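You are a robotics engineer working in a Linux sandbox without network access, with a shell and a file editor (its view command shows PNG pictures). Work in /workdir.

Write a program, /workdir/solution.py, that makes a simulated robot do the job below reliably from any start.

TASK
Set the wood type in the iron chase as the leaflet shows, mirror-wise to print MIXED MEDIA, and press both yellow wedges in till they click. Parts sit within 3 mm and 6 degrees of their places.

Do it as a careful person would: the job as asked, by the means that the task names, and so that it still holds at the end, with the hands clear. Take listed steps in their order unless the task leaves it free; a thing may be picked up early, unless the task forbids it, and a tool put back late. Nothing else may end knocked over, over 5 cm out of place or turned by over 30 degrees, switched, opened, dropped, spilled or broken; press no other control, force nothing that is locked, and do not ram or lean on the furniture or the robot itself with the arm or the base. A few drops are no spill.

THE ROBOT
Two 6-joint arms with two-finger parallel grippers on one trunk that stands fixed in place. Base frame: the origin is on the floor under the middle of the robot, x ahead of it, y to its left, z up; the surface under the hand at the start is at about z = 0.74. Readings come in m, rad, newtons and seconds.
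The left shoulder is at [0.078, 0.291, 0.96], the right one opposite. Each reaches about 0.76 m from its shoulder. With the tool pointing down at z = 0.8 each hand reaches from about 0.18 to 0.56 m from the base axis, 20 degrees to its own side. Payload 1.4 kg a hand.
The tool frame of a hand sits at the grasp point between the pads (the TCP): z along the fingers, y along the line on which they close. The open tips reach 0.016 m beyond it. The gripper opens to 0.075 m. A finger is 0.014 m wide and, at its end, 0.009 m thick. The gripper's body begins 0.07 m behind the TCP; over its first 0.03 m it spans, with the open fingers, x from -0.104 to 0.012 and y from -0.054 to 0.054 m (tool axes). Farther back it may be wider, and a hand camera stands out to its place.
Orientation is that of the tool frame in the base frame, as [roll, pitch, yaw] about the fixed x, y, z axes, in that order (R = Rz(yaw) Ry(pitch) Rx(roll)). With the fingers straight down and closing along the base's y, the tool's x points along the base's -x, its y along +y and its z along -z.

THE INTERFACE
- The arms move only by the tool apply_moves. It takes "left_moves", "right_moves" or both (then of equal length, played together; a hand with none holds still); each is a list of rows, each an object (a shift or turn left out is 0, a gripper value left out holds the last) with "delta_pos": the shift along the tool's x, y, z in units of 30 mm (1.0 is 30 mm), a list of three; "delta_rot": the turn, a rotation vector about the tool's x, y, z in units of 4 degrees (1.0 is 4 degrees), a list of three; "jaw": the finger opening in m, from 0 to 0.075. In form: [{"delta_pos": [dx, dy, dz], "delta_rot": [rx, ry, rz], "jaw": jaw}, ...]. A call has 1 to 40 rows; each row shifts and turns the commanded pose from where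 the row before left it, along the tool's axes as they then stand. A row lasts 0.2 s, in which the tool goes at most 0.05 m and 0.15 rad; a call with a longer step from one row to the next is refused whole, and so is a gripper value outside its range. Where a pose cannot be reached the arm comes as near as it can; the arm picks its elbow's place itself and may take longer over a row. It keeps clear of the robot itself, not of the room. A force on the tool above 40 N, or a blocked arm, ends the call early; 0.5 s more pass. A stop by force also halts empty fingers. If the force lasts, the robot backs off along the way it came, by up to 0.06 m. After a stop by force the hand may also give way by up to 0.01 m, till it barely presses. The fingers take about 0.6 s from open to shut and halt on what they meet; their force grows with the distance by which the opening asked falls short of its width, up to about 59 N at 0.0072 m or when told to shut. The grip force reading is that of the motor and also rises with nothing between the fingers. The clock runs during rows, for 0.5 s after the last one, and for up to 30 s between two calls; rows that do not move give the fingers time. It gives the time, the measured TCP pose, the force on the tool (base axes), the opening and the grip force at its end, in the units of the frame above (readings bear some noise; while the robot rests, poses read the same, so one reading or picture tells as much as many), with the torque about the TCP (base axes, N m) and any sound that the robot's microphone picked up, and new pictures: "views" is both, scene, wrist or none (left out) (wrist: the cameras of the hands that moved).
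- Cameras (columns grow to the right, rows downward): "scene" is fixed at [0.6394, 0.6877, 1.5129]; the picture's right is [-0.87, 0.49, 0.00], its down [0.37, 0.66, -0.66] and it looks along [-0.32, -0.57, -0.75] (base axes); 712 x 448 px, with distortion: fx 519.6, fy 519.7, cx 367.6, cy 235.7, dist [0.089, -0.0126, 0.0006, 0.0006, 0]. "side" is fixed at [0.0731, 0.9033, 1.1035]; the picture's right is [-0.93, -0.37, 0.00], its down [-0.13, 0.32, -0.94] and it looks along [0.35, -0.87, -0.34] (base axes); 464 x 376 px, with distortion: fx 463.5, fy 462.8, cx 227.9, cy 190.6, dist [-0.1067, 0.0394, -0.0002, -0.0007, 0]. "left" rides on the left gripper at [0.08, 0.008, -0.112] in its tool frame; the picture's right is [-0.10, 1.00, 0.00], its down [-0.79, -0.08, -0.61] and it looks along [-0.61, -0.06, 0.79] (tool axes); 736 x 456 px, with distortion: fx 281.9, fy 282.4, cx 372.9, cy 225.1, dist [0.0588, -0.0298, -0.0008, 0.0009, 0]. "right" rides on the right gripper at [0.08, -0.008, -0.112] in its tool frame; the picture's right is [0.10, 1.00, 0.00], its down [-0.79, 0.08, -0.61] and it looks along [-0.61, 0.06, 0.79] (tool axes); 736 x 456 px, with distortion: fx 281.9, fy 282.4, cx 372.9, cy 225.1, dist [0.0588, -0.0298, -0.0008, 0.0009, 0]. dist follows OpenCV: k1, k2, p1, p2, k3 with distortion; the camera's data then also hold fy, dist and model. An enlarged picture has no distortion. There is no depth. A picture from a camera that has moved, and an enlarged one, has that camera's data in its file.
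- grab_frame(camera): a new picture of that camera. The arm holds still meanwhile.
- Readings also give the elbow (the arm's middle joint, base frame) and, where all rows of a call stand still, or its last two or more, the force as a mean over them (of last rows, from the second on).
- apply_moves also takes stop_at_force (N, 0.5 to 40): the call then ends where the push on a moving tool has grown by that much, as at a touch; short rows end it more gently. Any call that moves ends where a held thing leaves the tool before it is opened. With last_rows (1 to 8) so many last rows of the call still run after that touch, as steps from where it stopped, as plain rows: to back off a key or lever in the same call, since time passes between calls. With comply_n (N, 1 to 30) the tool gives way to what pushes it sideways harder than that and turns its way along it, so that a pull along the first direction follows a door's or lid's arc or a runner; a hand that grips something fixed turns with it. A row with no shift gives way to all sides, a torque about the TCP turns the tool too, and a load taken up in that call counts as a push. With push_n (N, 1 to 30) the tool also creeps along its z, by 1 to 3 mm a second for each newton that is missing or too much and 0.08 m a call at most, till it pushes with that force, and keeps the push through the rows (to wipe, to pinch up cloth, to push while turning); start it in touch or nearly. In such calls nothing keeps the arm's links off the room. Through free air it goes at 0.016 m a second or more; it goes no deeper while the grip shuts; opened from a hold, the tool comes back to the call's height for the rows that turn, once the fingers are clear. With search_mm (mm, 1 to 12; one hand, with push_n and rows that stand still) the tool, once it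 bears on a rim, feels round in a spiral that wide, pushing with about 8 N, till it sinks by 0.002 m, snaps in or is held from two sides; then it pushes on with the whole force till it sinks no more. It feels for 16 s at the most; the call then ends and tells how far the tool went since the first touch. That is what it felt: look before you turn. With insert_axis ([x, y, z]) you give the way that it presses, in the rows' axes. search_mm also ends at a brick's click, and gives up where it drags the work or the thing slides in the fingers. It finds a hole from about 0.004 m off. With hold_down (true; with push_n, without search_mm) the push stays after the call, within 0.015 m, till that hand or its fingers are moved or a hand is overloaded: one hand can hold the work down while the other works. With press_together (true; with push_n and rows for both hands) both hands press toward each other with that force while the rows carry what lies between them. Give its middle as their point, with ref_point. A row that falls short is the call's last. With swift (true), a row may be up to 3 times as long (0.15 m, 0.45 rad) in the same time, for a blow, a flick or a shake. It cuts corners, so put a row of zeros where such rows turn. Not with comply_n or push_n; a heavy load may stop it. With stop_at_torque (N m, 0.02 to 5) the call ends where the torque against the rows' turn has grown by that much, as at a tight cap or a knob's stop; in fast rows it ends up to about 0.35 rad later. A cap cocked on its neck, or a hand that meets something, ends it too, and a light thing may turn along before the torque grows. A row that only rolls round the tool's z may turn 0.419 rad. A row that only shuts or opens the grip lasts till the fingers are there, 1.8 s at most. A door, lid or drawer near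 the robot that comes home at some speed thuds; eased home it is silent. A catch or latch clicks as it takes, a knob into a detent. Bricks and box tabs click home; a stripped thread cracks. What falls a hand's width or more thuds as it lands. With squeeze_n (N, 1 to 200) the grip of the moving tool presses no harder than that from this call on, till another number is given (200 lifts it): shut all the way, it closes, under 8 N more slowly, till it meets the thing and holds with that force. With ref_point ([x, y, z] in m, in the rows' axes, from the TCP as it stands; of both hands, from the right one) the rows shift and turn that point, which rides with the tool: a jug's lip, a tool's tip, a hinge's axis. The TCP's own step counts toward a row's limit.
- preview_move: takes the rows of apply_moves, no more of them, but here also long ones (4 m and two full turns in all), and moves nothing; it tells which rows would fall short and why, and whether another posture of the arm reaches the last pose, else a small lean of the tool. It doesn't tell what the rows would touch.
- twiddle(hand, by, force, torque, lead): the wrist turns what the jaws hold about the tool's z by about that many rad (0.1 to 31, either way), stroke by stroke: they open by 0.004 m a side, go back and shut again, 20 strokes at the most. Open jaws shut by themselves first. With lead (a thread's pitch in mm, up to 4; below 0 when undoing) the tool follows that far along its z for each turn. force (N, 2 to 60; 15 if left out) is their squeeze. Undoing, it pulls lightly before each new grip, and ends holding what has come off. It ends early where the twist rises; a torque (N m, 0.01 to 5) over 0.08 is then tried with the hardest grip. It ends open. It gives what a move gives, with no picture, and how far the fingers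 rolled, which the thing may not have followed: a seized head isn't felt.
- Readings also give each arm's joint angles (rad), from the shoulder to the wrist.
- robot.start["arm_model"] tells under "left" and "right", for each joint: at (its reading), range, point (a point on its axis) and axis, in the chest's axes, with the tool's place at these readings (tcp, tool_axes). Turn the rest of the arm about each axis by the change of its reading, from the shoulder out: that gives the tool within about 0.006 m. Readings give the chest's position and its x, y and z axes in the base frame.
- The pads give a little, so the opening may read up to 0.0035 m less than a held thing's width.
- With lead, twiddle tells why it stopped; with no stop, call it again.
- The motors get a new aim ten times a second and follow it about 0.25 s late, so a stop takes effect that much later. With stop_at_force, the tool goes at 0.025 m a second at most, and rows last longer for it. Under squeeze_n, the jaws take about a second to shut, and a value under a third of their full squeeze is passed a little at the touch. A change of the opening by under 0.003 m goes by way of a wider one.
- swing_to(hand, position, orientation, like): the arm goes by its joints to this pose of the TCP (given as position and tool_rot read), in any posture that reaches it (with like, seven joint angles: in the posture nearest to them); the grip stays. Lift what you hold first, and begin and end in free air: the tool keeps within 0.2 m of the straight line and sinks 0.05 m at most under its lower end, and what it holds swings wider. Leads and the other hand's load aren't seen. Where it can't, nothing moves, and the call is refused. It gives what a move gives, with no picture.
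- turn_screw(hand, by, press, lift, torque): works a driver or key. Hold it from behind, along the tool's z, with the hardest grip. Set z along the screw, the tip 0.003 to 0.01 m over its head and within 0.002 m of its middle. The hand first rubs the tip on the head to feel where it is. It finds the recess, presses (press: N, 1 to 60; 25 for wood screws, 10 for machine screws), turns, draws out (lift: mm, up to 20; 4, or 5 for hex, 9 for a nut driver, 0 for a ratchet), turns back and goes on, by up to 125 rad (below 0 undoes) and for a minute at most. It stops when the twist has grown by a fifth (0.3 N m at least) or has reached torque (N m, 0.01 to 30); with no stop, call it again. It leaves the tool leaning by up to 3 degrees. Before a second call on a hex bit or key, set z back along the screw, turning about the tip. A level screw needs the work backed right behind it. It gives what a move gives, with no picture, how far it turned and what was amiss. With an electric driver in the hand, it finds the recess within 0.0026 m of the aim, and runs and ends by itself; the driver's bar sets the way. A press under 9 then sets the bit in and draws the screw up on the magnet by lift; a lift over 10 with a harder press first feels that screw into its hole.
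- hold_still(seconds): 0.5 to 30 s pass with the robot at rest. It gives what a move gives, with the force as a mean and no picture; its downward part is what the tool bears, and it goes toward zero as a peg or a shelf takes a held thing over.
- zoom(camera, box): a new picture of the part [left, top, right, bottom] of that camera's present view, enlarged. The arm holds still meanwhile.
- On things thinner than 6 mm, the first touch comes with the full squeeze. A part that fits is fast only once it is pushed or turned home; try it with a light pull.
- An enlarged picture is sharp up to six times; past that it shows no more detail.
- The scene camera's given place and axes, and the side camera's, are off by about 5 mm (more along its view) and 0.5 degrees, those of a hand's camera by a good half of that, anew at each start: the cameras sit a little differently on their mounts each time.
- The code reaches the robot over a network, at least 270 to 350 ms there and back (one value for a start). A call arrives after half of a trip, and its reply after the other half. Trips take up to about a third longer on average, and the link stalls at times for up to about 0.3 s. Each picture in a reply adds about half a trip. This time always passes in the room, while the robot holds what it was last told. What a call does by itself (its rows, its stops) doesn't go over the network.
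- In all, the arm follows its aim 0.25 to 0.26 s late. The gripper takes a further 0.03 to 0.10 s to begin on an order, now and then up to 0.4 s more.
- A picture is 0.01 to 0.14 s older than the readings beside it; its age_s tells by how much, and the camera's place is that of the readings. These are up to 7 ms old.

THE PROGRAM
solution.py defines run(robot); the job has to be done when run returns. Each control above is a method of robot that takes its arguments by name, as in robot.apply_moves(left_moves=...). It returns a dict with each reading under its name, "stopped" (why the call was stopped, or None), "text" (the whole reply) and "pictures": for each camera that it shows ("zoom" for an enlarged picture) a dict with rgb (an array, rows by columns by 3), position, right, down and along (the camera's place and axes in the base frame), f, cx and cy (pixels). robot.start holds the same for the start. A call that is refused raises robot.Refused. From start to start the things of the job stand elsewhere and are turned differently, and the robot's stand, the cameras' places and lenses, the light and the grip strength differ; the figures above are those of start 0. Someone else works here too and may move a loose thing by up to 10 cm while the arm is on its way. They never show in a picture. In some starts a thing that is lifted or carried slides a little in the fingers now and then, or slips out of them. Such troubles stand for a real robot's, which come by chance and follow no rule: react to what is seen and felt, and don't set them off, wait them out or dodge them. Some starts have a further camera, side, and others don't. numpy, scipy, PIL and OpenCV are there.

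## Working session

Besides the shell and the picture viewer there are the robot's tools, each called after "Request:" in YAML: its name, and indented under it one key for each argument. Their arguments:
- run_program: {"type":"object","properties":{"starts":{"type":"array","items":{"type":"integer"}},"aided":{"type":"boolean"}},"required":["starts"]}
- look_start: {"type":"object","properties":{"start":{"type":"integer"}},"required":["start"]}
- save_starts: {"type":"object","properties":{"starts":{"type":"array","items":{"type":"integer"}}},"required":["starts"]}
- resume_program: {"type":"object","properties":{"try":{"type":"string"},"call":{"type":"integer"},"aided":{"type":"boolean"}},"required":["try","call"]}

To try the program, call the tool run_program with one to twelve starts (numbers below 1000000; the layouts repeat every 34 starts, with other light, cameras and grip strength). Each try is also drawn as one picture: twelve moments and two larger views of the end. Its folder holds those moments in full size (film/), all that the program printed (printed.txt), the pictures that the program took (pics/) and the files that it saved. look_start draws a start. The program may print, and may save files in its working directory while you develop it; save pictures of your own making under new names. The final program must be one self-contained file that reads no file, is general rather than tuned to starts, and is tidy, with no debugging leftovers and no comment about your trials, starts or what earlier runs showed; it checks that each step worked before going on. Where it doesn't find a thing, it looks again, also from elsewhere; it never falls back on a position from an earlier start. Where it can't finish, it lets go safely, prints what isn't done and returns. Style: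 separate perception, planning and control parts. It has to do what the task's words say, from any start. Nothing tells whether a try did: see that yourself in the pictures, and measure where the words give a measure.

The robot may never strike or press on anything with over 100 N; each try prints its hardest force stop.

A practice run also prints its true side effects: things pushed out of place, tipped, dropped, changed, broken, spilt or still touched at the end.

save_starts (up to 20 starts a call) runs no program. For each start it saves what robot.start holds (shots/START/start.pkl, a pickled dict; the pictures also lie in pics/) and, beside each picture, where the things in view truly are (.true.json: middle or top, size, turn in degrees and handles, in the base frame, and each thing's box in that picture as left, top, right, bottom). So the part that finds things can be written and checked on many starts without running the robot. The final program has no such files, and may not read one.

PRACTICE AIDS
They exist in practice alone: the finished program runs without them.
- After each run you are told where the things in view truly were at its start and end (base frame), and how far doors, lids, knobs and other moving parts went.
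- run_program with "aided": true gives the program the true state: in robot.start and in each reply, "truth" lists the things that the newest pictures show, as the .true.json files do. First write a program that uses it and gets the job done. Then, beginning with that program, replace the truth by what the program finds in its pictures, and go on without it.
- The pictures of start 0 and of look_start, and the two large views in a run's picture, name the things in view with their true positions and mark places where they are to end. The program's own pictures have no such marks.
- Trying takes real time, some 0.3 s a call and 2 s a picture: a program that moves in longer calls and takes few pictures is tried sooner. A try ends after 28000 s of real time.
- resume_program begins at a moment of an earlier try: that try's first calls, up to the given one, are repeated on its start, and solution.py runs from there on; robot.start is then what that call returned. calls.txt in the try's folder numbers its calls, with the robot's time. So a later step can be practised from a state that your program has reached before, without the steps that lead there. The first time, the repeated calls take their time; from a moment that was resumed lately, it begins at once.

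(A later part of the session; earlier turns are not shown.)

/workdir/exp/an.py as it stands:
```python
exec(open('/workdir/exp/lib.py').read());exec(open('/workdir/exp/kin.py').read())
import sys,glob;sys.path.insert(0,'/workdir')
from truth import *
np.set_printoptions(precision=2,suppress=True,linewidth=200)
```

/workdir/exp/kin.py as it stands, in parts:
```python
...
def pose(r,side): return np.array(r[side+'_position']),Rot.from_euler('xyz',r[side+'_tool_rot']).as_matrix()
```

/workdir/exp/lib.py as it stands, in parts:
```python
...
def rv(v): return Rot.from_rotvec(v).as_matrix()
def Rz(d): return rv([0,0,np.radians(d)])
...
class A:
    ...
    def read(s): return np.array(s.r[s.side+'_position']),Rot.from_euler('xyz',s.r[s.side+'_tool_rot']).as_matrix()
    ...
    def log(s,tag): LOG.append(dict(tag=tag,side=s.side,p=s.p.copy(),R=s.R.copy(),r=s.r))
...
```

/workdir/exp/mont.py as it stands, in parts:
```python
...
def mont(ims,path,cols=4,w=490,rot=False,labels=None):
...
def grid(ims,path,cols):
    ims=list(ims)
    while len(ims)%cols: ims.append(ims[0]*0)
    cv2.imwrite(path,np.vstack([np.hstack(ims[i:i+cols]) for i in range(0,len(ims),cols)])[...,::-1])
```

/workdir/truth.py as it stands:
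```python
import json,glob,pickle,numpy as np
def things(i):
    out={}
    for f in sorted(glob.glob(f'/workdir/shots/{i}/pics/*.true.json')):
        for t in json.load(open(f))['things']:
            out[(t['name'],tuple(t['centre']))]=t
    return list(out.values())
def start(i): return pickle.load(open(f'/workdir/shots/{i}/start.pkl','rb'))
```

View /workdir/pics/a.png

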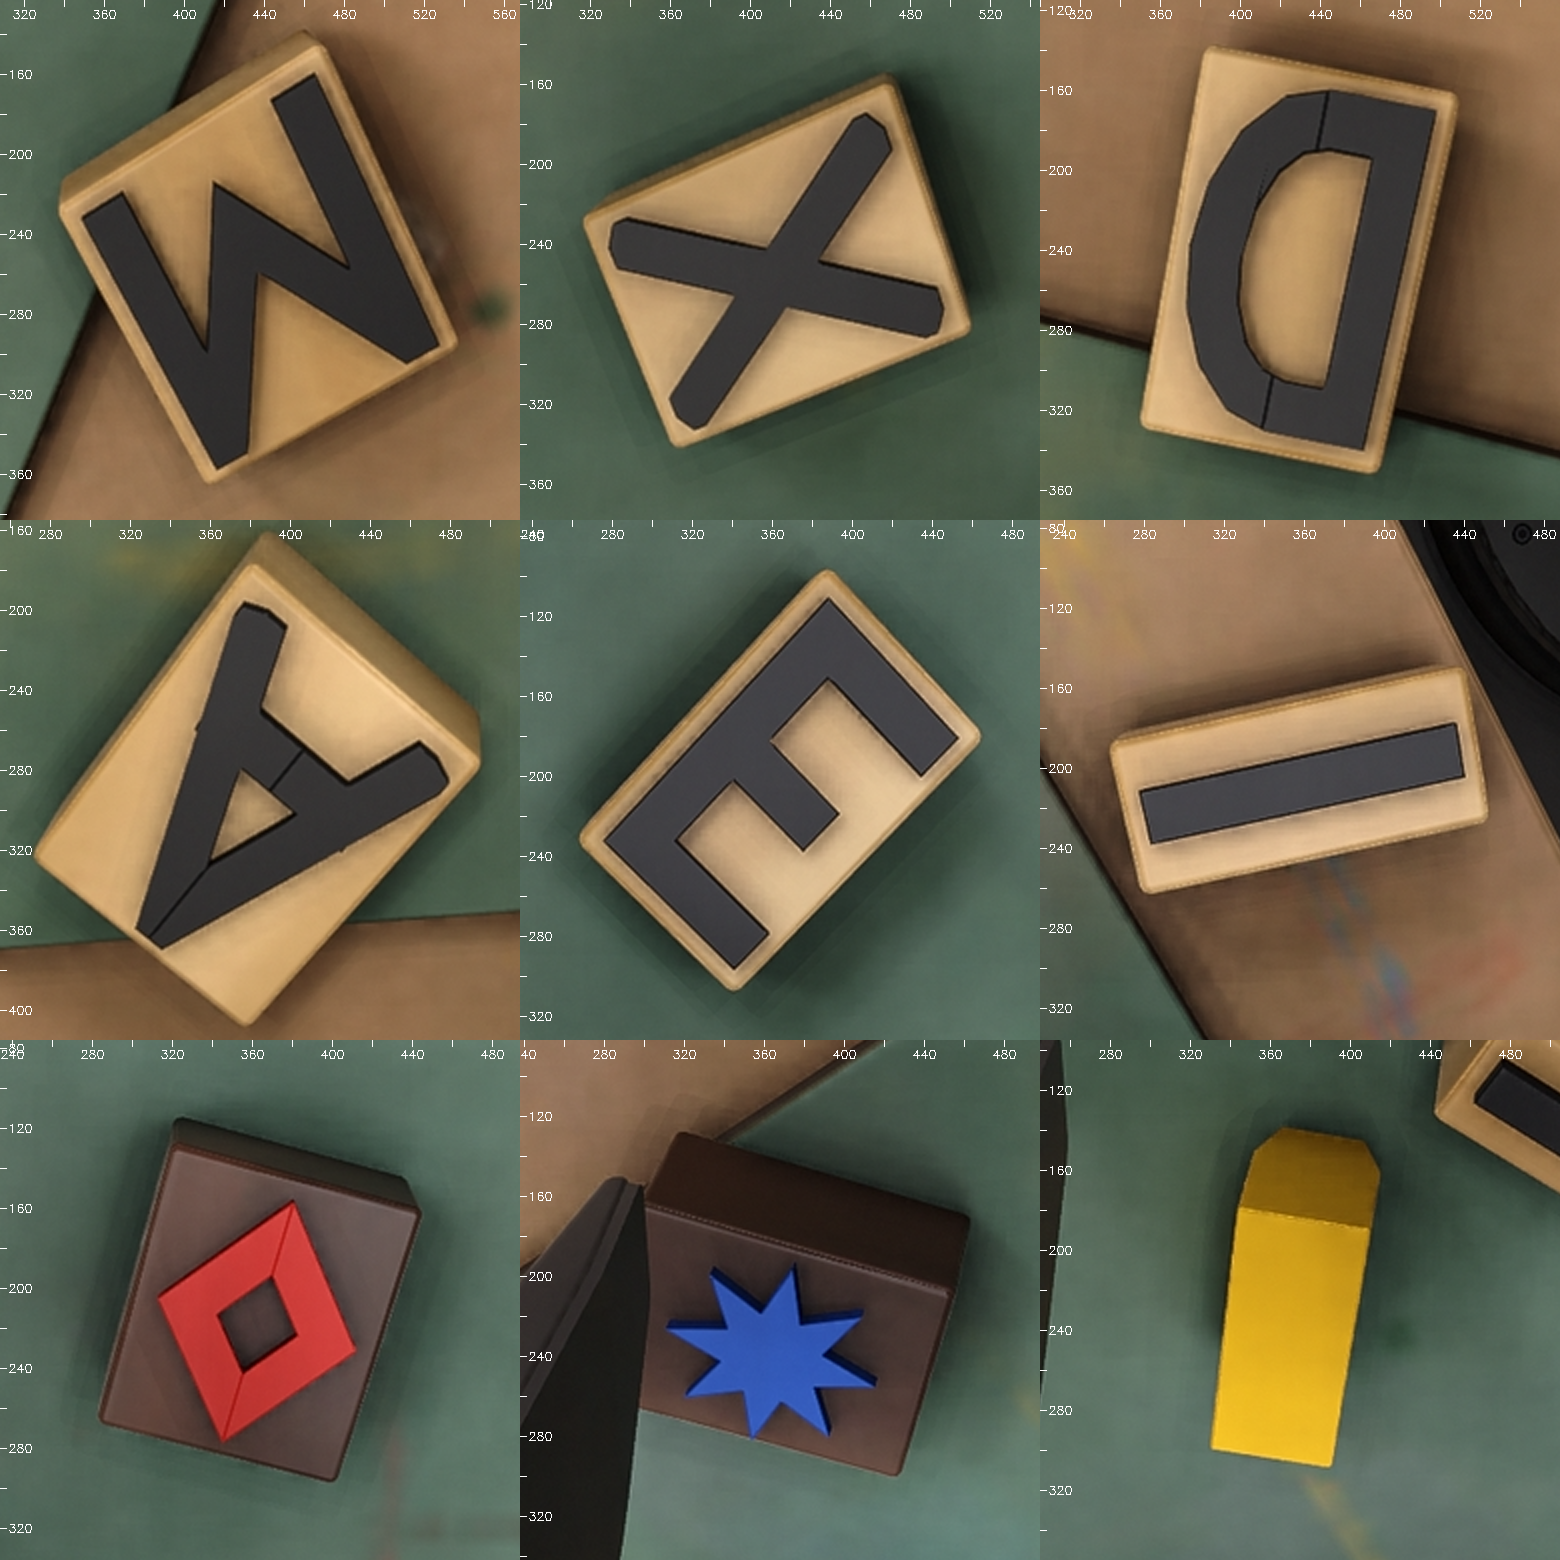

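```bash
cd /workdir; python3 - <<'EOF'
exec(open('/workdir/exp/an.py').read());exec(open('/workdir/exp/mont.py').read())
L=pickle.load(open('runs/007_start0/log.pkl','rb'))
P=[l for l in L if 'pic' in l]
C={11:(438,253),13:(415,248),15:(430,245),18:(385,285),19:(364,202),21:(358,206),23:(364,206)}
# corners in order (+x+y),(-x+y),(-x-y),(+x-y), counter-clockwise from above
D={11:('M',36,[(210,486),(460,346),(324,47),(57,210)]),13:('X',30,[(582,220),(678,449),(972,330),(893,80)]),15:('D',28,[(1459,94),(1207,44),(1139,425),(1380,475)]),
18:('A',33,[(33,855),(247,1028),(482,763),(254,560)]),19:('E',25,[(577,838),(734,993),(983,736),(828,567)]),21:('I',17,[(1108,744),(1145,895),(1490,820),(1464,667)]),23:('dia',34,[(423,1212),(172,1143),(97,1420),(338,1484)])}
ims=[]
for k,(i,(n,w,cs)) in enumerate(D.items()):
    c=P[i]['pic'];uv=(np.array(cs,float)-[520*(k%3),520*(k//3)]-.5)/2+np.array(C[i])-130
    K=np.array([[c['f'],0,c['cx']],[0,c['f'],c['cy']],[0,0,1]])
    X=np.array([[w/2,20,20.5],[-w/2,20,20.5],[-w/2,-20,20.5],[w/2,-20,20.5]])
    Rc=np.array([c['right'],c['down'],c['along']])
    _,rs,ts,e=cv2.solvePnPGeneric(X-[0,0,20.5],uv,K,None,flags=cv2.SOLVEPNP_IPPE)
    j=np.argmax([(Rc.T@rv(r.ravel()))[2,2] for r in rs]);R=rv(rs[j].ravel());t=ts[j].ravel()
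    H=K@np.c_[R[:,:2],t+R[:,2]*2.0]@np.array([[.1,0,-22],[0,-.1,22],[0,0,1]])
    o=cv2.warpPerspective(c['rgb'],H,(441,441),flags=cv2.WARP_INVERSE_MAP|cv2.INTER_CUBIC)
    f=o.astype(float)
    m=((f[...,0]-f[...,1])>80) if n=='dia' else ((f[...,0]<110)&(f[...,0]-f[...,2]<35))
    b=np.zeros(m.shape,bool);b[220-192:220+193,220-w*5+8:220+w*5-7]=1
    m=cv2.morphologyEx((m&b).astype(np.uint8),cv2.MORPH_OPEN,np.ones((3,3)))
    print(n,e.ravel(),(Rc.T@R)[:,2])
    for ct in cv2.findContours(m,cv2.RETR_LIST,cv2.CHAIN_APPROX_NONE)[0]:
        if cv2.contourArea(ct)<500: continue
        a=cv2.approxPolyDP(ct,2.5,True)[:,0]
        print('  ',[(round((x-220)/10,1),round((220-y)/10,1)) for x,y in a.tolist()])
        cv2.polylines(o,[a],True,(0,255,0),1)
    ims.append(cv2.resize(o,(300,300)))
grid(ims,'pics/a.png',4)
EOF
```

```text
M [0.43 2.19] [0.03 0.12 0.99]
   [(15.5, 17.7), (11.6, 17.7), (11.2, 17.4), (0.1, -1.2), (-1.4, 0.3), (-11.2, 17.4), (-15.6, 17.4), (-15.6, -18.2), (-10.4, -18.3), (-10.2, -18.0), (-10.1, -0.8), (-9.7, 2.4), (-0.3, -13.3), (0.4, -12.8), (7.4, -0.7), (9.3, 1.3), (9.7, 0.5), (9.9, -17.9), (10.3, -18.3), (15.5, -18.1), (15.8, 17.3)]
X [0.36 1.52] [-0.03  0.    1.  ]
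   [(-12.9, 16.5), (-12.7, 14.7), (-3.6, 0.3), (-13.0, -13.9), (-13.1, -15.9), (-10.7, -17.4), (-8.2, -17.3), (0.1, -5.6), (2.1, -8.0), (8.2, -17.3), (10.9, -17.5), (13.1, -15.9), (13.1, -14.4), (4.8, -1.7), (3.9, 0.4), (13.1, 14.2), (13.1, 16.6), (11.2, 17.9), (8.4, 17.8), (1.1, 7.1), (-0.1, 6.1), (-8.1, 17.9), (-10.4, 18.1)]
D [0.68 1.03] [-0.1  -0.08  0.99]
   [(5.7, 12.3), (6.1, 11.4), (6.0, -10.7), (5.5, -11.5), (1.5, -11.6), (-1.8, -10.1), (-3.3, -8.6), (-5.2, -4.4), (-5.8, 0.2), (-5.3, 4.5), (-3.5, 9.0), (-1.4, 11.3), (1.2, 12.3)]
   [(-4.0, 16.7), (-8.1, 12.7), (-10.9, 6.4), (-11.6, 0.9), (-11.0, -5.5), (-8.7, -11.2), (-4.4, -15.9), (1.0, -17.4), (11.6, -17.2), (11.6, 17.9), (0.4, 18.0)]
A [0.24 2.48] [-0.03 -0.06  1.  ]
   [(0.2, 6.1), (2.9, 0.0), (3.7, -3.1), (2.6, -3.5), (-3.3, -3.5), (-3.6, -3.2), (-2.9, -0.9)]
   [(-1.8, 18.2), (-10.6, -3.7), (-14.6, -14.8), (-14.6, -16.5), (-11.9, -17.7), (-9.4, -17.7), (-6.7, -10.9), (-5.9, -9.8), (4.4, -9.6), (6.6, -10.1), (9.6, -17.5), (12.4, -17.6), (14.6, -16.6), (14.6, -14.7), (1.7, 18.2)]
E [0.32 0.68] [0.03 0.08 1.  ]
   [(-10.1, 17.8), (-10.3, 13.8), (-9.9, 12.2), (4.5, 11.8), (4.5, 3.6), (4.1, 3.2), (-6.2, 2.9), (-6.5, 2.0), (-6.4, -2.6), (4.7, -2.9), (4.5, -11.4), (3.2, -11.9), (-10.0, -12.1), (-10.1, -17.7), (10.3, -17.6), (10.4, 17.6), (9.5, 17.9)]
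I [0.44 0.78] [0.13 0.12 0.98]
   [(-2.4, 17.6), (-2.6, -17.7), (2.9, -18.0), (3.3, -17.6), (3.4, 16.9), (3.1, 17.5)]
dia [0.39 1.98] [ 0.07 -0.03  1.  ]
   [(0.0, 6.7), (0.9, 6.1), (5.4, 0.1), (4.5, -1.6), (0.2, -7.0), (-0.7, -6.3), (-5.2, -0.3), (-5.1, 0.3)]
   [(-0.1, 17.1), (-13.1, 0.7), (-13.4, -0.2), (-1.4, -15.8), (0.2, -17.3), (13.2, -0.8), (13.5, 0.3), (0.8, 16.6)]
```

View /workdir/pics/a.png

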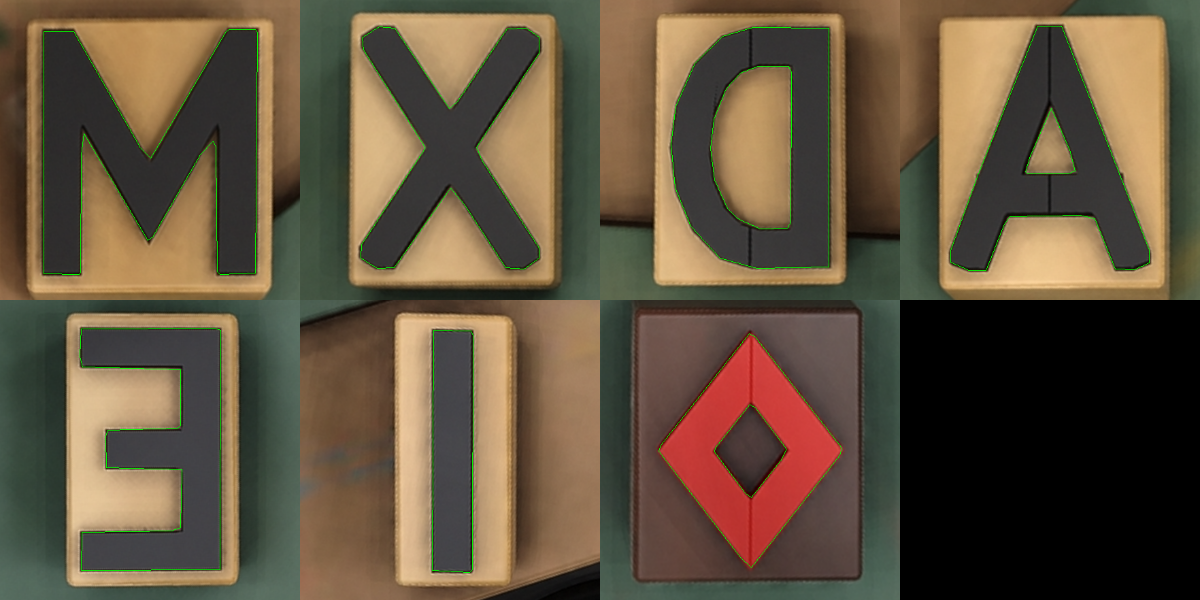

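```bash
cd /workdir; python3 - <<'EOF'
exec(open('/workdir/exp/an.py').read());exec(open('/workdir/exp/mont.py').read())
L=pickle.load(open('runs/007_start0/log.pkl','rb'))
P=[l for l in L if 'pic' in l]
g=lambda im:(255*(im/255.)**0.55).astype(np.uint8)
a=[cv2.resize(g(P[i]['pic']['rgb']),None,fx=1.0,fy=1.0) for i in (29,30,31)]
h=a[0].shape[0]
b=[g(P[i]['pic']['rgb'])[:h] for i in (28,)]
print([x.shape for x in a+b]);h=min(x.shape[0] for x in a+b);w=min(x.shape[1] for x in a+b)
grid([x[:h,:w] for x in a+b],'pics/a.png',2)
for i in (29,30,31): print(P[i]['r']['right_finger_gap'],P[i]['pic']['f'],P[i]['pic']['cx'],P[i]['pic']['cy'])
np.set_printoptions(precision=4)
for side in ('left','right'):
  for i in range(3):
    s=start(i);c=s['pictures'][side];p,R=pose(s,side)
    print(side,R.T@(c['position']-p),(np.array([c['right'],c['down'],c['along']])@R).ravel(),c['f'],c['fy'],c['cx'],c['cy'],c['rgb'].shape)
# fingertips in all starts
ims=[]
for i in range(0,12):
    im=g(start(i)['pictures']['right']['rgb'])
    ims.append(np.hstack([cv2.resize(im[165:215,275:325],(150,150),interpolation=cv2.INTER_CUBIC),cv2.resize(im[175:225,425:475],(150,150),interpolation=cv2.INTER_CUBIC)]))
grid(ims,'pics/b.png',4)
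EOF
```

```text
[(454, 736, 3), (454, 736, 3), (454, 736, 3), (454, 736, 3)]
0.0748 548.8 373.8 183.5
0.0401 548.8 373.8 183.5
0.0 548.8 373.8 183.5
left [ 0.0787  0.0091 -0.1108] [-0.098   0.9952  0.0011 -0.7879 -0.077  -0.6111 -0.608  -0.0608  0.7916] 281.9 282.4 372.9 225.1 (456, 736, 3)
left [ 0.0795  0.0093 -0.1112] [-0.0969  0.9953 -0.002  -0.7876 -0.0778 -0.6113 -0.6086 -0.0577  0.7914] 281.9 282.4 372.9 225.1 (456, 736, 3)
left [ 0.0816  0.0076 -0.111 ] [-0.0984  0.9951 -0.0011 -0.7882 -0.0787 -0.6104 -0.6075 -0.0591  0.7921] 281.9 282.4 372.9 225.1 (456, 736, 3)
right [ 0.0799 -0.0076 -0.1109] [ 0.0976  0.9953 -0.0006 -0.7875  0.0769 -0.6116 -0.6086  0.06    0.7912] 281.9 282.4 372.9 225.1 (456, 736, 3)
right [ 0.0801 -0.0076 -0.1112] [ 0.0978  0.9952 -0.0025 -0.7869  0.0757 -0.6126 -0.6094  0.0619  0.7905] 281.9 282.4 372.9 225.1 (456, 736, 3)
right [ 0.0807 -0.0084 -0.111 ] [ 0.0973  0.9953 -0.002  -0.7872  0.0757 -0.6119 -0.6089  0.0612  0.7909] 281.9 282.4 372.9 225.1 (456, 736, 3)
```

View /workdir/pics/a.png

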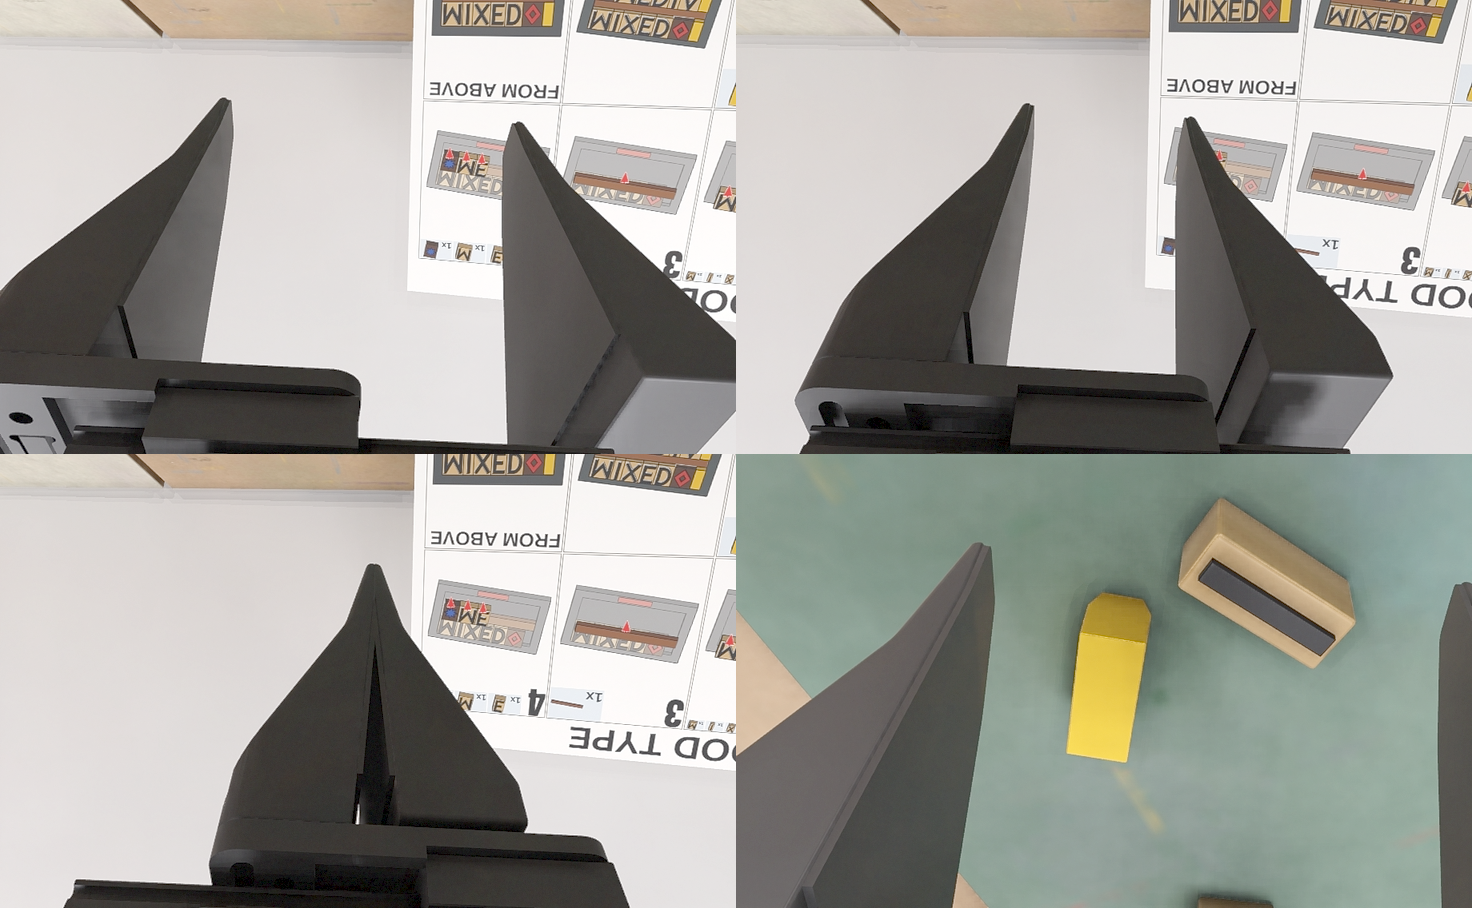

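View /workdir/pics/b.png

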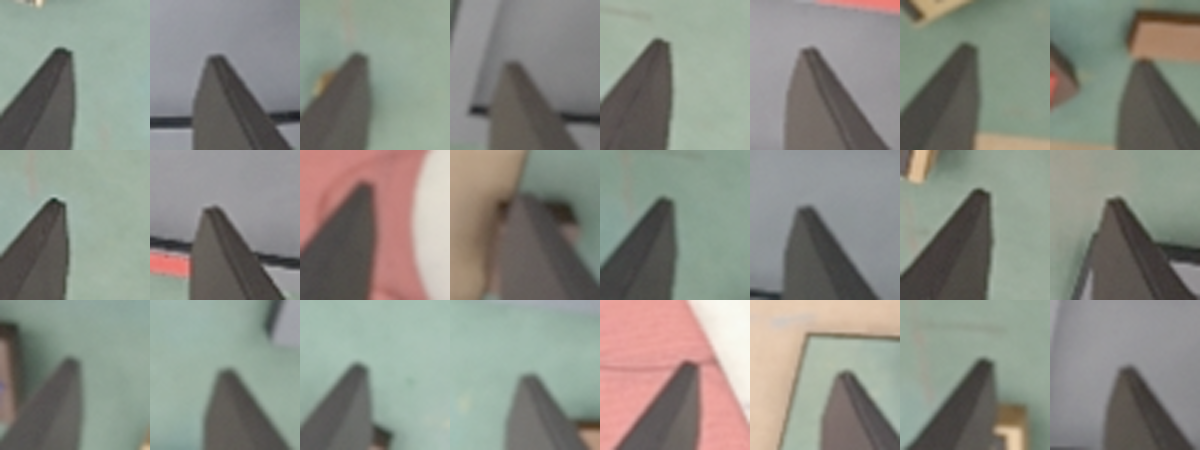

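```bash
mkdir -p /workdir/src; cd /workdir; cat > src/a_geometry.py <<'EOF'
"""Sets wood type in a chase, mirror-wise, and locks both rows with their wedges.

Lengths are in metres, angles in radians, poses are 4 x 4 matrices.  The frame of the chase and of
each part has its origin under the middle, x along the rows, y toward the top of the letters, z up.
"""
import itertools
from dataclasses import dataclass, field

import cv2
import numpy as np
from scipy.spatial.transform import Rotation

cv2.setNumThreads(1)

MM = 0.001
DEG = np.pi / 180
X, Y, Z = np.eye(3)


# ======================================================================================
# Geometry
# ======================================================================================

def rotation(vector):
    return cv2.Rodrigues(np.array(vector, float))[0]


def rotation_vector(matrix):
    return Rotation.from_matrix(matrix[:3, :3]).as_rotvec()


def pose(position=(0, 0, 0), matrix=None):
    result = np.eye(4)
    result[:3, 3] = position
    if matrix is not None:
        result[:3, :3] = matrix
    return result


def shift(x=0.0, y=0.0, z=0.0):
    return pose((x, y, z))


def turn(axis, angle):
    return pose(matrix=rotation(axis * angle))


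def inverse(frame):
    return pose(-frame[:3, :3].T @ frame[:3, 3], frame[:3, :3].T)


def apply(frame, points):
    return np.asarray(points) @ frame[:3, :3].T + frame[:3, 3]


def from_twist(twist):
    return pose(twist[:3], rotation(twist[3:]))


def to_twist(frame):
    return np.r_[frame[:3, 3], rotation_vector(frame)]


def heading(frame):
    return np.arctan2(frame[1, 0], frame[0, 0])


def lean(frame):
    return np.arccos(np.clip(frame[2, 2], -1, 1))


def wrap(angle, period=2 * np.pi):
    return (angle + period / 2) % period - period / 2


def unit(vectors):
    vectors = np.asarray(vectors, float)
    return vectors / np.maximum(np.linalg.norm(vectors, axis=-1, keepdims=True), 1e-12)


def distance(a, b):
    """Distance between the origins of two poses, seen from above."""
    return float(np.linalg.norm(a[:2, 3] - b[:2, 3]))
EOF
cat > src/c_edges.py <<'EOF'


# ======================================================================================
# Perception: fitting the edges of a known shape to a picture
# ======================================================================================

class Picture:
    """A picture with its lens.  Points are given in the camera's frame (right, down, along)."""

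    def __init__(self, data):
        self.rgb = cv2.GaussianBlur(np.asarray(data["rgb"], np.float32), (0, 0), 0.7)
        self.focal = np.array([data["f"], data.get("fy", data["f"])], float)
        self.centre = np.array([data["cx"], data["cy"]], float)
        self.dist = np.array(data.get("dist", np.zeros(5)), float)
        axes = np.array([data["right"], data["down"], data["along"]], float).T
        self.told = pose(data["position"], Rotation.from_matrix(axes).as_matrix())
        self.hidden = np.zeros(self.rgb.shape[:2], np.uint8)

    def project(self, points):
        flat = points[..., :2] / np.maximum(points[..., 2:], 1e-3)
        if self.dist.any():
            k1, k2, p1, p2, k3 = self.dist
            x, y = flat[..., 0], flat[..., 1]
            r2 = np.minimum(x * x + y * y, 2.6)
            radial = 1 + r2 * (k1 + r2 * (k2 + r2 * k3))
            flat = np.stack([x * radial + 2 * p1 * x * y + p2 * (r2 + 2 * x * x),
                             y * radial + 2 * p2 * x * y + p1 * (r2 + 2 * y * y)], -1)
        return flat * self.focal + self.centre

    def rays(self, pixels):
        lens = np.array([[self.focal[0], 0, self.centre[0]], [0, self.focal[1], self.centre[1]], [0, 0, 1]])
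        flat = cv2.undistortPoints(np.array(pixels, float).reshape(-1, 1, 2), lens, self.dist)[:, 0]
        return np.c_[flat, np.ones(len(flat))]

    def shows(self, pixels, border=3):
        height, width = self.hidden.shape
        u, v = pixels[..., 0], pixels[..., 1]
        inside = (u >= border) & (u < width - 1 - border) & (v >= border) & (v < height - 1 - border)
        rows = np.clip(v + 0.5, 0, height - 1).astype(int)
        columns = np.clip(u + 0.5, 0, width - 1).astype(int)
        return inside & (self.hidden[rows, columns] == 0)

    def sample(self, pixels):
        pixels = pixels.astype(np.float32)
        return cv2.remap(self.rgb, pixels[..., 0], pixels[..., 1], cv2.INTER_LINEAR,
                         borderMode=cv2.BORDER_REPLICATE)


@dataclass
class Edges:
    """The edge points of a shape that a camera can see, in the picture and in the shape's frame."""
    index: np.ndarray
    point: np.ndarray
    pixel: np.ndarray
    across: np.ndarray
    colour: np.ndarray
    trust: np.ndarray


def behind_boxes(points, eye, boxes):
    """Which points are hidden from the eye by one of the (pose, low corner, high corner) boxes."""
    hidden = np.zeros(len(points), bool)
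    for frame, low, high in boxes:
        into = inverse(frame)
        start, ray = apply(into, points), (eye - points) @ into[:3, :3].T + 1e-12
        near, far = (low - start) / ray, (high - start) / ray
        enter, leave = np.minimum(near, far).max(1), np.maximum(near, far).min(1)
        hidden |= (leave > np.maximum(enter, 0)) & (enter < 1)
    return hidden


def visible_edges(picture, outline, frame, blockers=()):
    """Edges of an outline at the given pose in the camera; blockers are boxes in the camera's frame."""
    eye = inverse(frame)[:3, 3]
    ray = unit(eye - outline.point)
    first, second = (ray * outline.first).sum(1), (ray * outline.second).sum(1)
    crease = (first > 0) & (second > 0)
    seen = np.where(crease, np.minimum(first, second) > 0.15, np.maximum(first, second) > 0)
    seen = np.where(outline.raised, first > 0.15, seen)
    outward = unit(outline.first + outline.second)
    side = unit(np.cross(outline.tangent, ray))
    side *= np.sign((side * np.where((crease | outline.raised)[:, None], outline.second - outline.first * ray.dot(Z)[:, None] * 0, outward)).sum(1, keepdims=True))
    return None
EOF
echo
```

```text
(no output)
```

```bash
cd /workdir; python3 - <<'EOF'
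s=open('src/c_edges.py').read()
s=s[:s.index('def visible_edges')]+'''def visible_edges(picture, outline, frame, blockers=()):
    """Edges of an outline at the given pose in the camera; blockers are boxes in the camera's frame."""
    ray = unit(inverse(frame)[:3, 3] - outline.point)
    first, second = (ray * outline.first).sum(1), (ray * outline.second).sum(1)
    raised = outline.relief > 0
    crease = (first > 0) & (second > 0) & ~raised
    seen = np.where(crease, np.minimum(first, second) > 0.12, np.maximum(first, second) > 0)
    seen = np.where(raised, first > 0.15, seen)
    sharpness = (outline.first * outline.second).sum(1, keepdims=True)
    leaving = np.where(first[:, None] > 0, outline.second - sharpness * outline.first,
                       outline.first - sharpness * outline.second)
    side = unit(np.cross(outline.tangent, ray))
    side *= np.sign((side * leaving).sum(1, keepdims=True))
    between = outline.first + outline.second
    point = outline.point + outline.radius[:, None] * (np.where(crease[:, None], unit(between), side) - between)
    point = point - (outline.relief * (second > 0))[:, None] * outline.first
    in_camera = apply(frame, point)
    pixel = picture.project(in_camera)
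    trust = np.where(crease, outline.crease_trust, outline.trust)
    seen &= (trust > 0) & (in_camera[:, 2] > 0.02) & picture.shows(pixel)
    if len(blockers):
        seen[seen] = ~behind_boxes(in_camera[seen], np.zeros(3), blockers)
    point, pixel, in_camera = point[seen], pixel[seen], in_camera[seen]
    along = unit(picture.project(in_camera + 0.2 * MM * outline.tangent[seen] @ frame[:3, :3].T) - pixel)
    across = along[:, ::-1] * (1, -1)
    outside = picture.project(in_camera + 0.2 * MM * side[seen] @ frame[:3, :3].T) - pixel
    across *= np.sign((across * outside).sum(1, keepdims=True))
    colour = np.where(crease[:, None], outline.crease_colour, outline.colour)[seen]
    return Edges(np.flatnonzero(seen), point, pixel, across, colour, trust[seen])


def edge_strength(fall, level, colour):
    """How well a fall of colour across an edge suits the expected one; no colour means any change."""
    expected = (fall * colour).sum(-1)
    anything = 0.6 * np.sqrt((fall * fall).mean(-1))
    return np.where(np.abs(colour).sum(-1) > 0, expected, anything) / (level + 25)


def find_edges(picture, edges, reach):
    """Looks across each edge point for the real edge: its offset in pixels and its strength, 0 to 1."""
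    half = int(np.ceil(2 * reach)) + 2
    steps = np.arange(-half, half + 1.0)
    line = edges.pixel[:, None] + steps[:, None] * edges.across[:, None]
    along = edges.across[:, None, ::-1] * (1, -1)
    profile = (picture.sample(line - along) + picture.sample(line) + picture.sample(line + along)) / 3
    level = (profile[:, :-2] + profile[:, 2:]).mean(-1) / 2
    fall = profile[:, :-2] - profile[:, 2:]
    steps = steps[1:-1]
    raw = edge_strength(fall, 75.0, edges.colour[:, None])
    strength = np.maximum(raw, 0) * 100 / (level + 25)
    strength = strength / (strength + 0.12)
    peak = (raw[:, 1:-1] >= raw[:, :-2]) & (raw[:, 1:-1] > raw[:, 2:]) & picture.shows(line[:, 2:-2], 0)
    merit = peak * strength[:, 1:-1] ** 2 * np.exp(-0.5 * (steps[1:-1] / reach) ** 2)
    best, rows = merit.argmax(1) + 1, np.arange(len(merit))
    before, here, after = raw[rows, best - 1], raw[rows, best], raw[rows, best + 1]
    fraction = np.clip(0.5 * (after - before) / np.maximum(2 * here - before - after, 1e-9), -0.5, 0.5)
    return steps[best] + fraction, strength[rows, best] * (merit.max(1) > 0)


def edge_slopes(picture, edges, frame):
    """Pixels by which each edge point moves across itself for each part of a twist of the shape."""
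    in_camera = apply(frame, edges.point)
    gradient = np.stack([((picture.project(in_camera + 1e-5 * axis) - edges.pixel) * edges.across).sum(1) / 1e-5
                         for axis in (X, Y, Z)], 1) @ frame[:3, :3]
    return np.c_[gradient, np.cross(edges.point, gradient)]


def stiffness(shifts, angles):
    """Information matrix of a pose that is known within these millimetres and degrees."""
    spread = np.r_[np.broadcast_to(shifts, 3) * MM, np.broadcast_to(angles, 3) * DEG]
    return np.diag(spread ** -2.0)


@dataclass
class Fit:
    frame: np.ndarray
    score: float = 0.0
    count: int = 0
    covariance: np.ndarray = field(default_factory=lambda: np.eye(6))

    def spread(self):
        """The largest uncertainty of the place, in metres."""
        return float(np.sqrt(np.linalg.eigvalsh(self.covariance[:3, :3])[-1]))


def fit_outline(picture, outline, start, prior, belief, blockers=(), reaches=(5, 4, 3, 3, 2, 2, 1.5, 1.2, 1.2)):
    """Moves an outline from start onto its edges; belief says how firmly it is tied to the prior pose."""
    frame, information = start, belief
    for reach in reaches:
        edges = visible_edges(picture, outline, frame, blockers)
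        if len(edges.point) < 12:
            return Fit(start)
        offset, strength = find_edges(picture, edges, reach)
        slopes = edge_slopes(picture, edges, frame)
        base = edges.trust * strength ** 2 / (0.8 * reach) ** 2
        away, twist = to_twist(inverse(prior) @ frame), np.zeros(6)
        for width in (1.5 * reach, reach, 0.6 * reach, 0.5 * reach):
            weight = base / (1 + ((offset - slopes @ twist) / width) ** 2) ** 2
            information = slopes.T @ (weight[:, None] * slopes) + belief
            twist = np.linalg.solve(information, slopes.T @ (weight * offset) - belief @ away)
        frame = frame @ from_twist(twist)
    agreement = np.minimum(strength / 0.6, 1) * np.exp(-0.5 * ((offset - slopes @ twist) / 0.8) ** 2)
    return Fit(frame, float(np.average(agreement, weights=edges.trust)), len(offset), np.linalg.inv(information))
'''
open('src/c_edges.py','w').write(s)
EOF
cat > src/b_shapes.py <<'EOF'


# ======================================================================================
# The things of the job
# ======================================================================================

ANY, BRIGHT, DARK = (0, 0, 0), (0.5, 0.3, 0.2), (-0.7, -0.3, 0)
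WOOD, BROWN, RED, BLUE = (1.0, 0, -0.5), (1.3, -1.3, 0), (1, -0.5, 0), (-0.3, 0, 1)
YELLOW, IRON = (0.8, 0.3, -0.8), (0.9, -1.5, 0.9)


class Outline:
    """Points along the edges of a solid, each with the normals of its two faces.

    colour is the way the colour falls from the solid to what lies behind it, crease_colour the way
    it falls from the first face to the second.  An edge with relief belongs to a raised figure.
    """

    def __init__(self):
        self.rows = []

    def add(self, start, end, first, second, colour, crease_colour=ANY, radius=0.0, relief=0.0,
            trust=1.0, crease_trust=0.4, step=2.0):
        """Adds one edge; its measures are in millimetres."""
        start, end = np.array(start, float), np.array(end, float)
        length = np.linalg.norm(end - start)
        margin = min(0.4 * length, 0.7 + radius)
        count = max(1, round((length - 2 * margin) / step))
        for place in margin + (np.arange(count) + 0.5) / count * (length - 2 * margin):
            point = start + (end - start) * place / length
            self.rows.append([*point * MM, *(end - start) / length, *unit(first), *unit(second), *colour,
                              *crease_colour, radius * MM, relief * MM, trust, crease_trust])

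    def add_prism(self, profile, low, high, axes=np.eye(3), **look):
        """A convex profile, counter-clockwise in the first two axes, drawn out along the third."""
        corners = np.c_[profile, np.zeros(len(profile))] @ axes
        up = axes[2]
        normals = unit(np.cross(np.roll(corners, -1, 0) - corners, up))
        for i, (a, b) in enumerate(zip(corners, np.roll(corners, -1, 0))):
            self.add(a + high * up, b + high * up, up, normals[i], **look)
            self.add(a + low * up, b + low * up, -up, normals[i], **look)
            self.add(a + low * up, a + high * up, normals[i - 1], normals[i], **look)

    def add_figure(self, polygon, top, relief, colour, **look):
        """A raised figure; its polygon runs counter-clockwise, that of a hole clockwise."""
        corners = np.c_[polygon, np.full(len(polygon), top)]
        for a, b in zip(corners, np.roll(corners, -1, 0)):
            self.add(a, b, Z, np.cross(b - a, Z), colour, relief=relief, **look)

    def finish(self):
        table = np.array(self.rows)
        self.point, self.tangent, self.first, self.second, self.colour, self.crease_colour = \
            np.split(table[:, :18], 6, axis=1)
        self.radius, self.relief, self.trust, self.crease_trust = table[:, 18:].T
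        return self


def rectangle(width, depth, y=0.0):
    return [(width / 2, y - depth / 2), (width / 2, y + depth / 2),
            (-width / 2, y + depth / 2), (-width / 2, y - depth / 2)]


def with_mirror_image(half):
    """Completes a polygon from its half at x >= 0, given upward."""
    return half + [(-x, y) for x, y in reversed(half) if x]


def with_lower_half(half):
    """Completes a polygon from its half at y >= 0, given from right to left."""
    return half + [(x, -y) for x, y in reversed(half) if y]
EOF
cat > exp/cal.py <<'EOF'
exec(open('/workdir/exp/an.py').read());exec(open('/workdir/exp/mont.py').read())
rpose=pose
for f in ('a_geometry','b_shapes','c_edges'): exec(open(f'/workdir/src/{f}.py').read())
def draw(pic,edges,im=None,s=2,col=(0,255,0)):
    if im is None: im=cv2.resize(np.clip(255*(pic.rgb/255)**.75,0,255).astype(np.uint8),None,fx=s,fy=s,interpolation=cv2.INTER_CUBIC)
    for p in edges.pixel: cv2.circle(im,tuple((((p+.5)*s-.5)*16).astype(int).tolist()),16,col,-1,cv2.LINE_AA,4)
    return im
def shift_search(picture,outline,frame,radius,blockers=()):
    e=visible_edges(picture,outline,frame,blockers)
    g=cv2.GaussianBlur(picture.rgb,(0,0),1.2);r=radius
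    gx=-cv2.Sobel(g,-1,1,0,ksize=1);gy=-cv2.Sobel(g,-1,0,1,ksize=1);lv=g.mean(-1)
    pad=lambda a:np.pad(a,((r,r),(r,r))+((0,0),)*(a.ndim-2))
    gx,gy,lv=pad(gx),pad(gy),pad(lv);tot=0
    for p,n,c,t in zip(np.round(e.pixel).astype(int),e.across,e.colour,e.trust):
        sl=np.s_[p[1]:p[1]+2*r+1,p[0]:p[0]+2*r+1]
        s=edge_strength(gx[sl]*n[0]+gy[sl]*n[1],lv[sl],c);tot=tot+t*s/(np.abs(s)+.1)
    iy,ix=np.unravel_index(tot.argmax(),tot.shape);d=np.array([ix-r,iy-r])
    m=e.pixel.mean(0);a,b=unit(picture.rays([m,m+d]))
    return pose(matrix=rotation(np.cross(a,b)))@frame,tot.max()/e.trust.sum()
def truth_frame(t,h): return pose(np.array(t['centre'])-[0,0,h/2],Rz(t['yaw']))
EOF
cat > exp/cal_chase.py <<'EOF'
exec(open('/workdir/exp/cal.py').read())
def chase(p):
    W,D,w,d,mw,md,my,fl=p
    o=Outline()
    for k in range(4):
        R=Rz(90*k);a,b,c,e=(W/2,D/2,w/2,d/2) if k%2==0 else (D/2,W/2,d/2,w/2)
        o.add(R@[a,-b,16],R@[a,b,16],Z,R@X,IRON,BRIGHT,crease_trust=1,trust=.6,step=4.1)
        o.add(R@[c,-e,16],R@[c,e,16],Z,-R@X,BRIGHT,BRIGHT,crease_trust=1,trust=.6,step=4.1)
        o.add(R@[c,-e,fl],R@[c,e,fl],Z,-R@X,BRIGHT,BRIGHT,crease_trust=0.001,trust=0,step=4.1) if 0 else None
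    o.add_figure(rectangle(mw,md,my),16.1,0.01,RED,step=2.1)
    return o.finish()
p=np.array([220,131,188,99,60,10,-57.5,4.])
ims=[];data=[]
for st in (0,6):
  L=pickle.load(open(f'runs/007_start{st}/log.pkl','rb'))
  t=[t for t in things(st) if 'chase' in t['name']][0];F=truth_frame(t,.016)
  for l in L:
    if l['tag']!='chase':continue
    pic=Picture(l['pic']);o=chase(p);G=inverse(pic.told)@F
    G1,sc=shift_search(pic,o,G,50)
    f=fit_outline(pic,o,G1,G,stiffness(30,8),reaches=(14,12,10,8,6,5,4,3,3,2,2,1.5,1.2,1.2))
    E=F@inverse(f.frame)@inverse(pic.told)
    print(st,'%.2f %.2f'%(sc,f.score),f.count,(apply(E,rpose(l['r'],'left')[0])-rpose(l['r'],'left')[0])*1e3,np.degrees(rotation_vector(E)),'%.2f'%(f.spread()*1e3))
    ims.append(draw(pic,visible_edges(pic,o,f.frame)));data.append((st,l,f.frame))
pickle.dump(data,open('exp/chase_fits.pkl','wb'))
mont(ims[3:9]+ims[14:17],'pics/a.png',3,650)
EOF
python3 exp/cal_chase.py
```

```text
0 0.33 0.86 163 [-7.4   0.58  0.94] [1.15 0.35 2.05] 0.59
0 0.33 0.86 163 [-7.48  0.62  0.89] [1.19 0.37 2.04] 0.60
0 0.49 0.88 145 [-5.28  3.47 -7.62] [0.85 1.75 1.46] 0.68
0 0.37 0.78 215 [-3.04 11.7  -3.63] [0.09 2.87 1.5 ] 0.61
0 0.42 0.70 272 [-1.17 16.76 -5.24] [0.45 2.65 1.65] 0.39
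0 0.36 0.62 313 [-8.54 10.32 -2.84] [1.19 0.17 1.46] 0.28
0 0.39 0.63 293 [-1.79 14.69 -4.51] [0.64 2.74 1.46] 0.23
0 0.38 0.69 294 [-4.53 12.04 -8.18] [0.45 2.93 1.08] 0.33
0 0.45 0.68 320 [ 3.31 19.65 -5.25] [0.58 2.44 1.81] 0.29
0 0.67 0.91 170 [-5.33 -2.82  3.75] [0.02 2.36 1.22] 3.18
0 0.69 0.81 161 [ 1.39 -1.62 -2.79] [0.62 2.84 1.48] 0.87
6 0.53 0.69 356 [ 0.4   0.95 -3.19] [-1.44 -1.41 -1.63] 0.49
6 0.53 0.68 364 [ 0.07  0.22 -2.87] [-1.28 -1.45 -1.69] 0.50
6 0.54 0.91 182 [-6.17 -2.54  5.31] [ 0.89 -1.81 -0.95] 0.86
6 0.53 0.74 289 [-0.12 -2.41 -1.84] [-1.14 -1.33 -1.72] 0.53
6 0.55 0.74 340 [-3.15 -5.18 -2.63] [-1.19 -1.24 -1.67] 0.47
6 0.33 0.60 328 [-3.91 -5.67  1.21] [-0.82 -1.49 -1.76] 0.42
6 0.45 0.63 321 [-1.58 -4.83 -1.53] [-1.2  -1.24 -1.59] 0.41
6 0.47 0.72 322 [-3.44 -5.21  2.41] [-0.73 -2.16 -1.76] 0.40
6 0.51 0.63 327 [-5.35 -5.69 -2.07] [-1.4  -0.88 -1.69] 0.53
6 0.58 0.98 107 [-7.45  0.64 -6.09] [-0.23 -4.41 -2.01] 5.83
6 0.56 0.94 68 [-8.87  0.21 -0.92] [-0.16 -3.39 -2.01] 4.71
```

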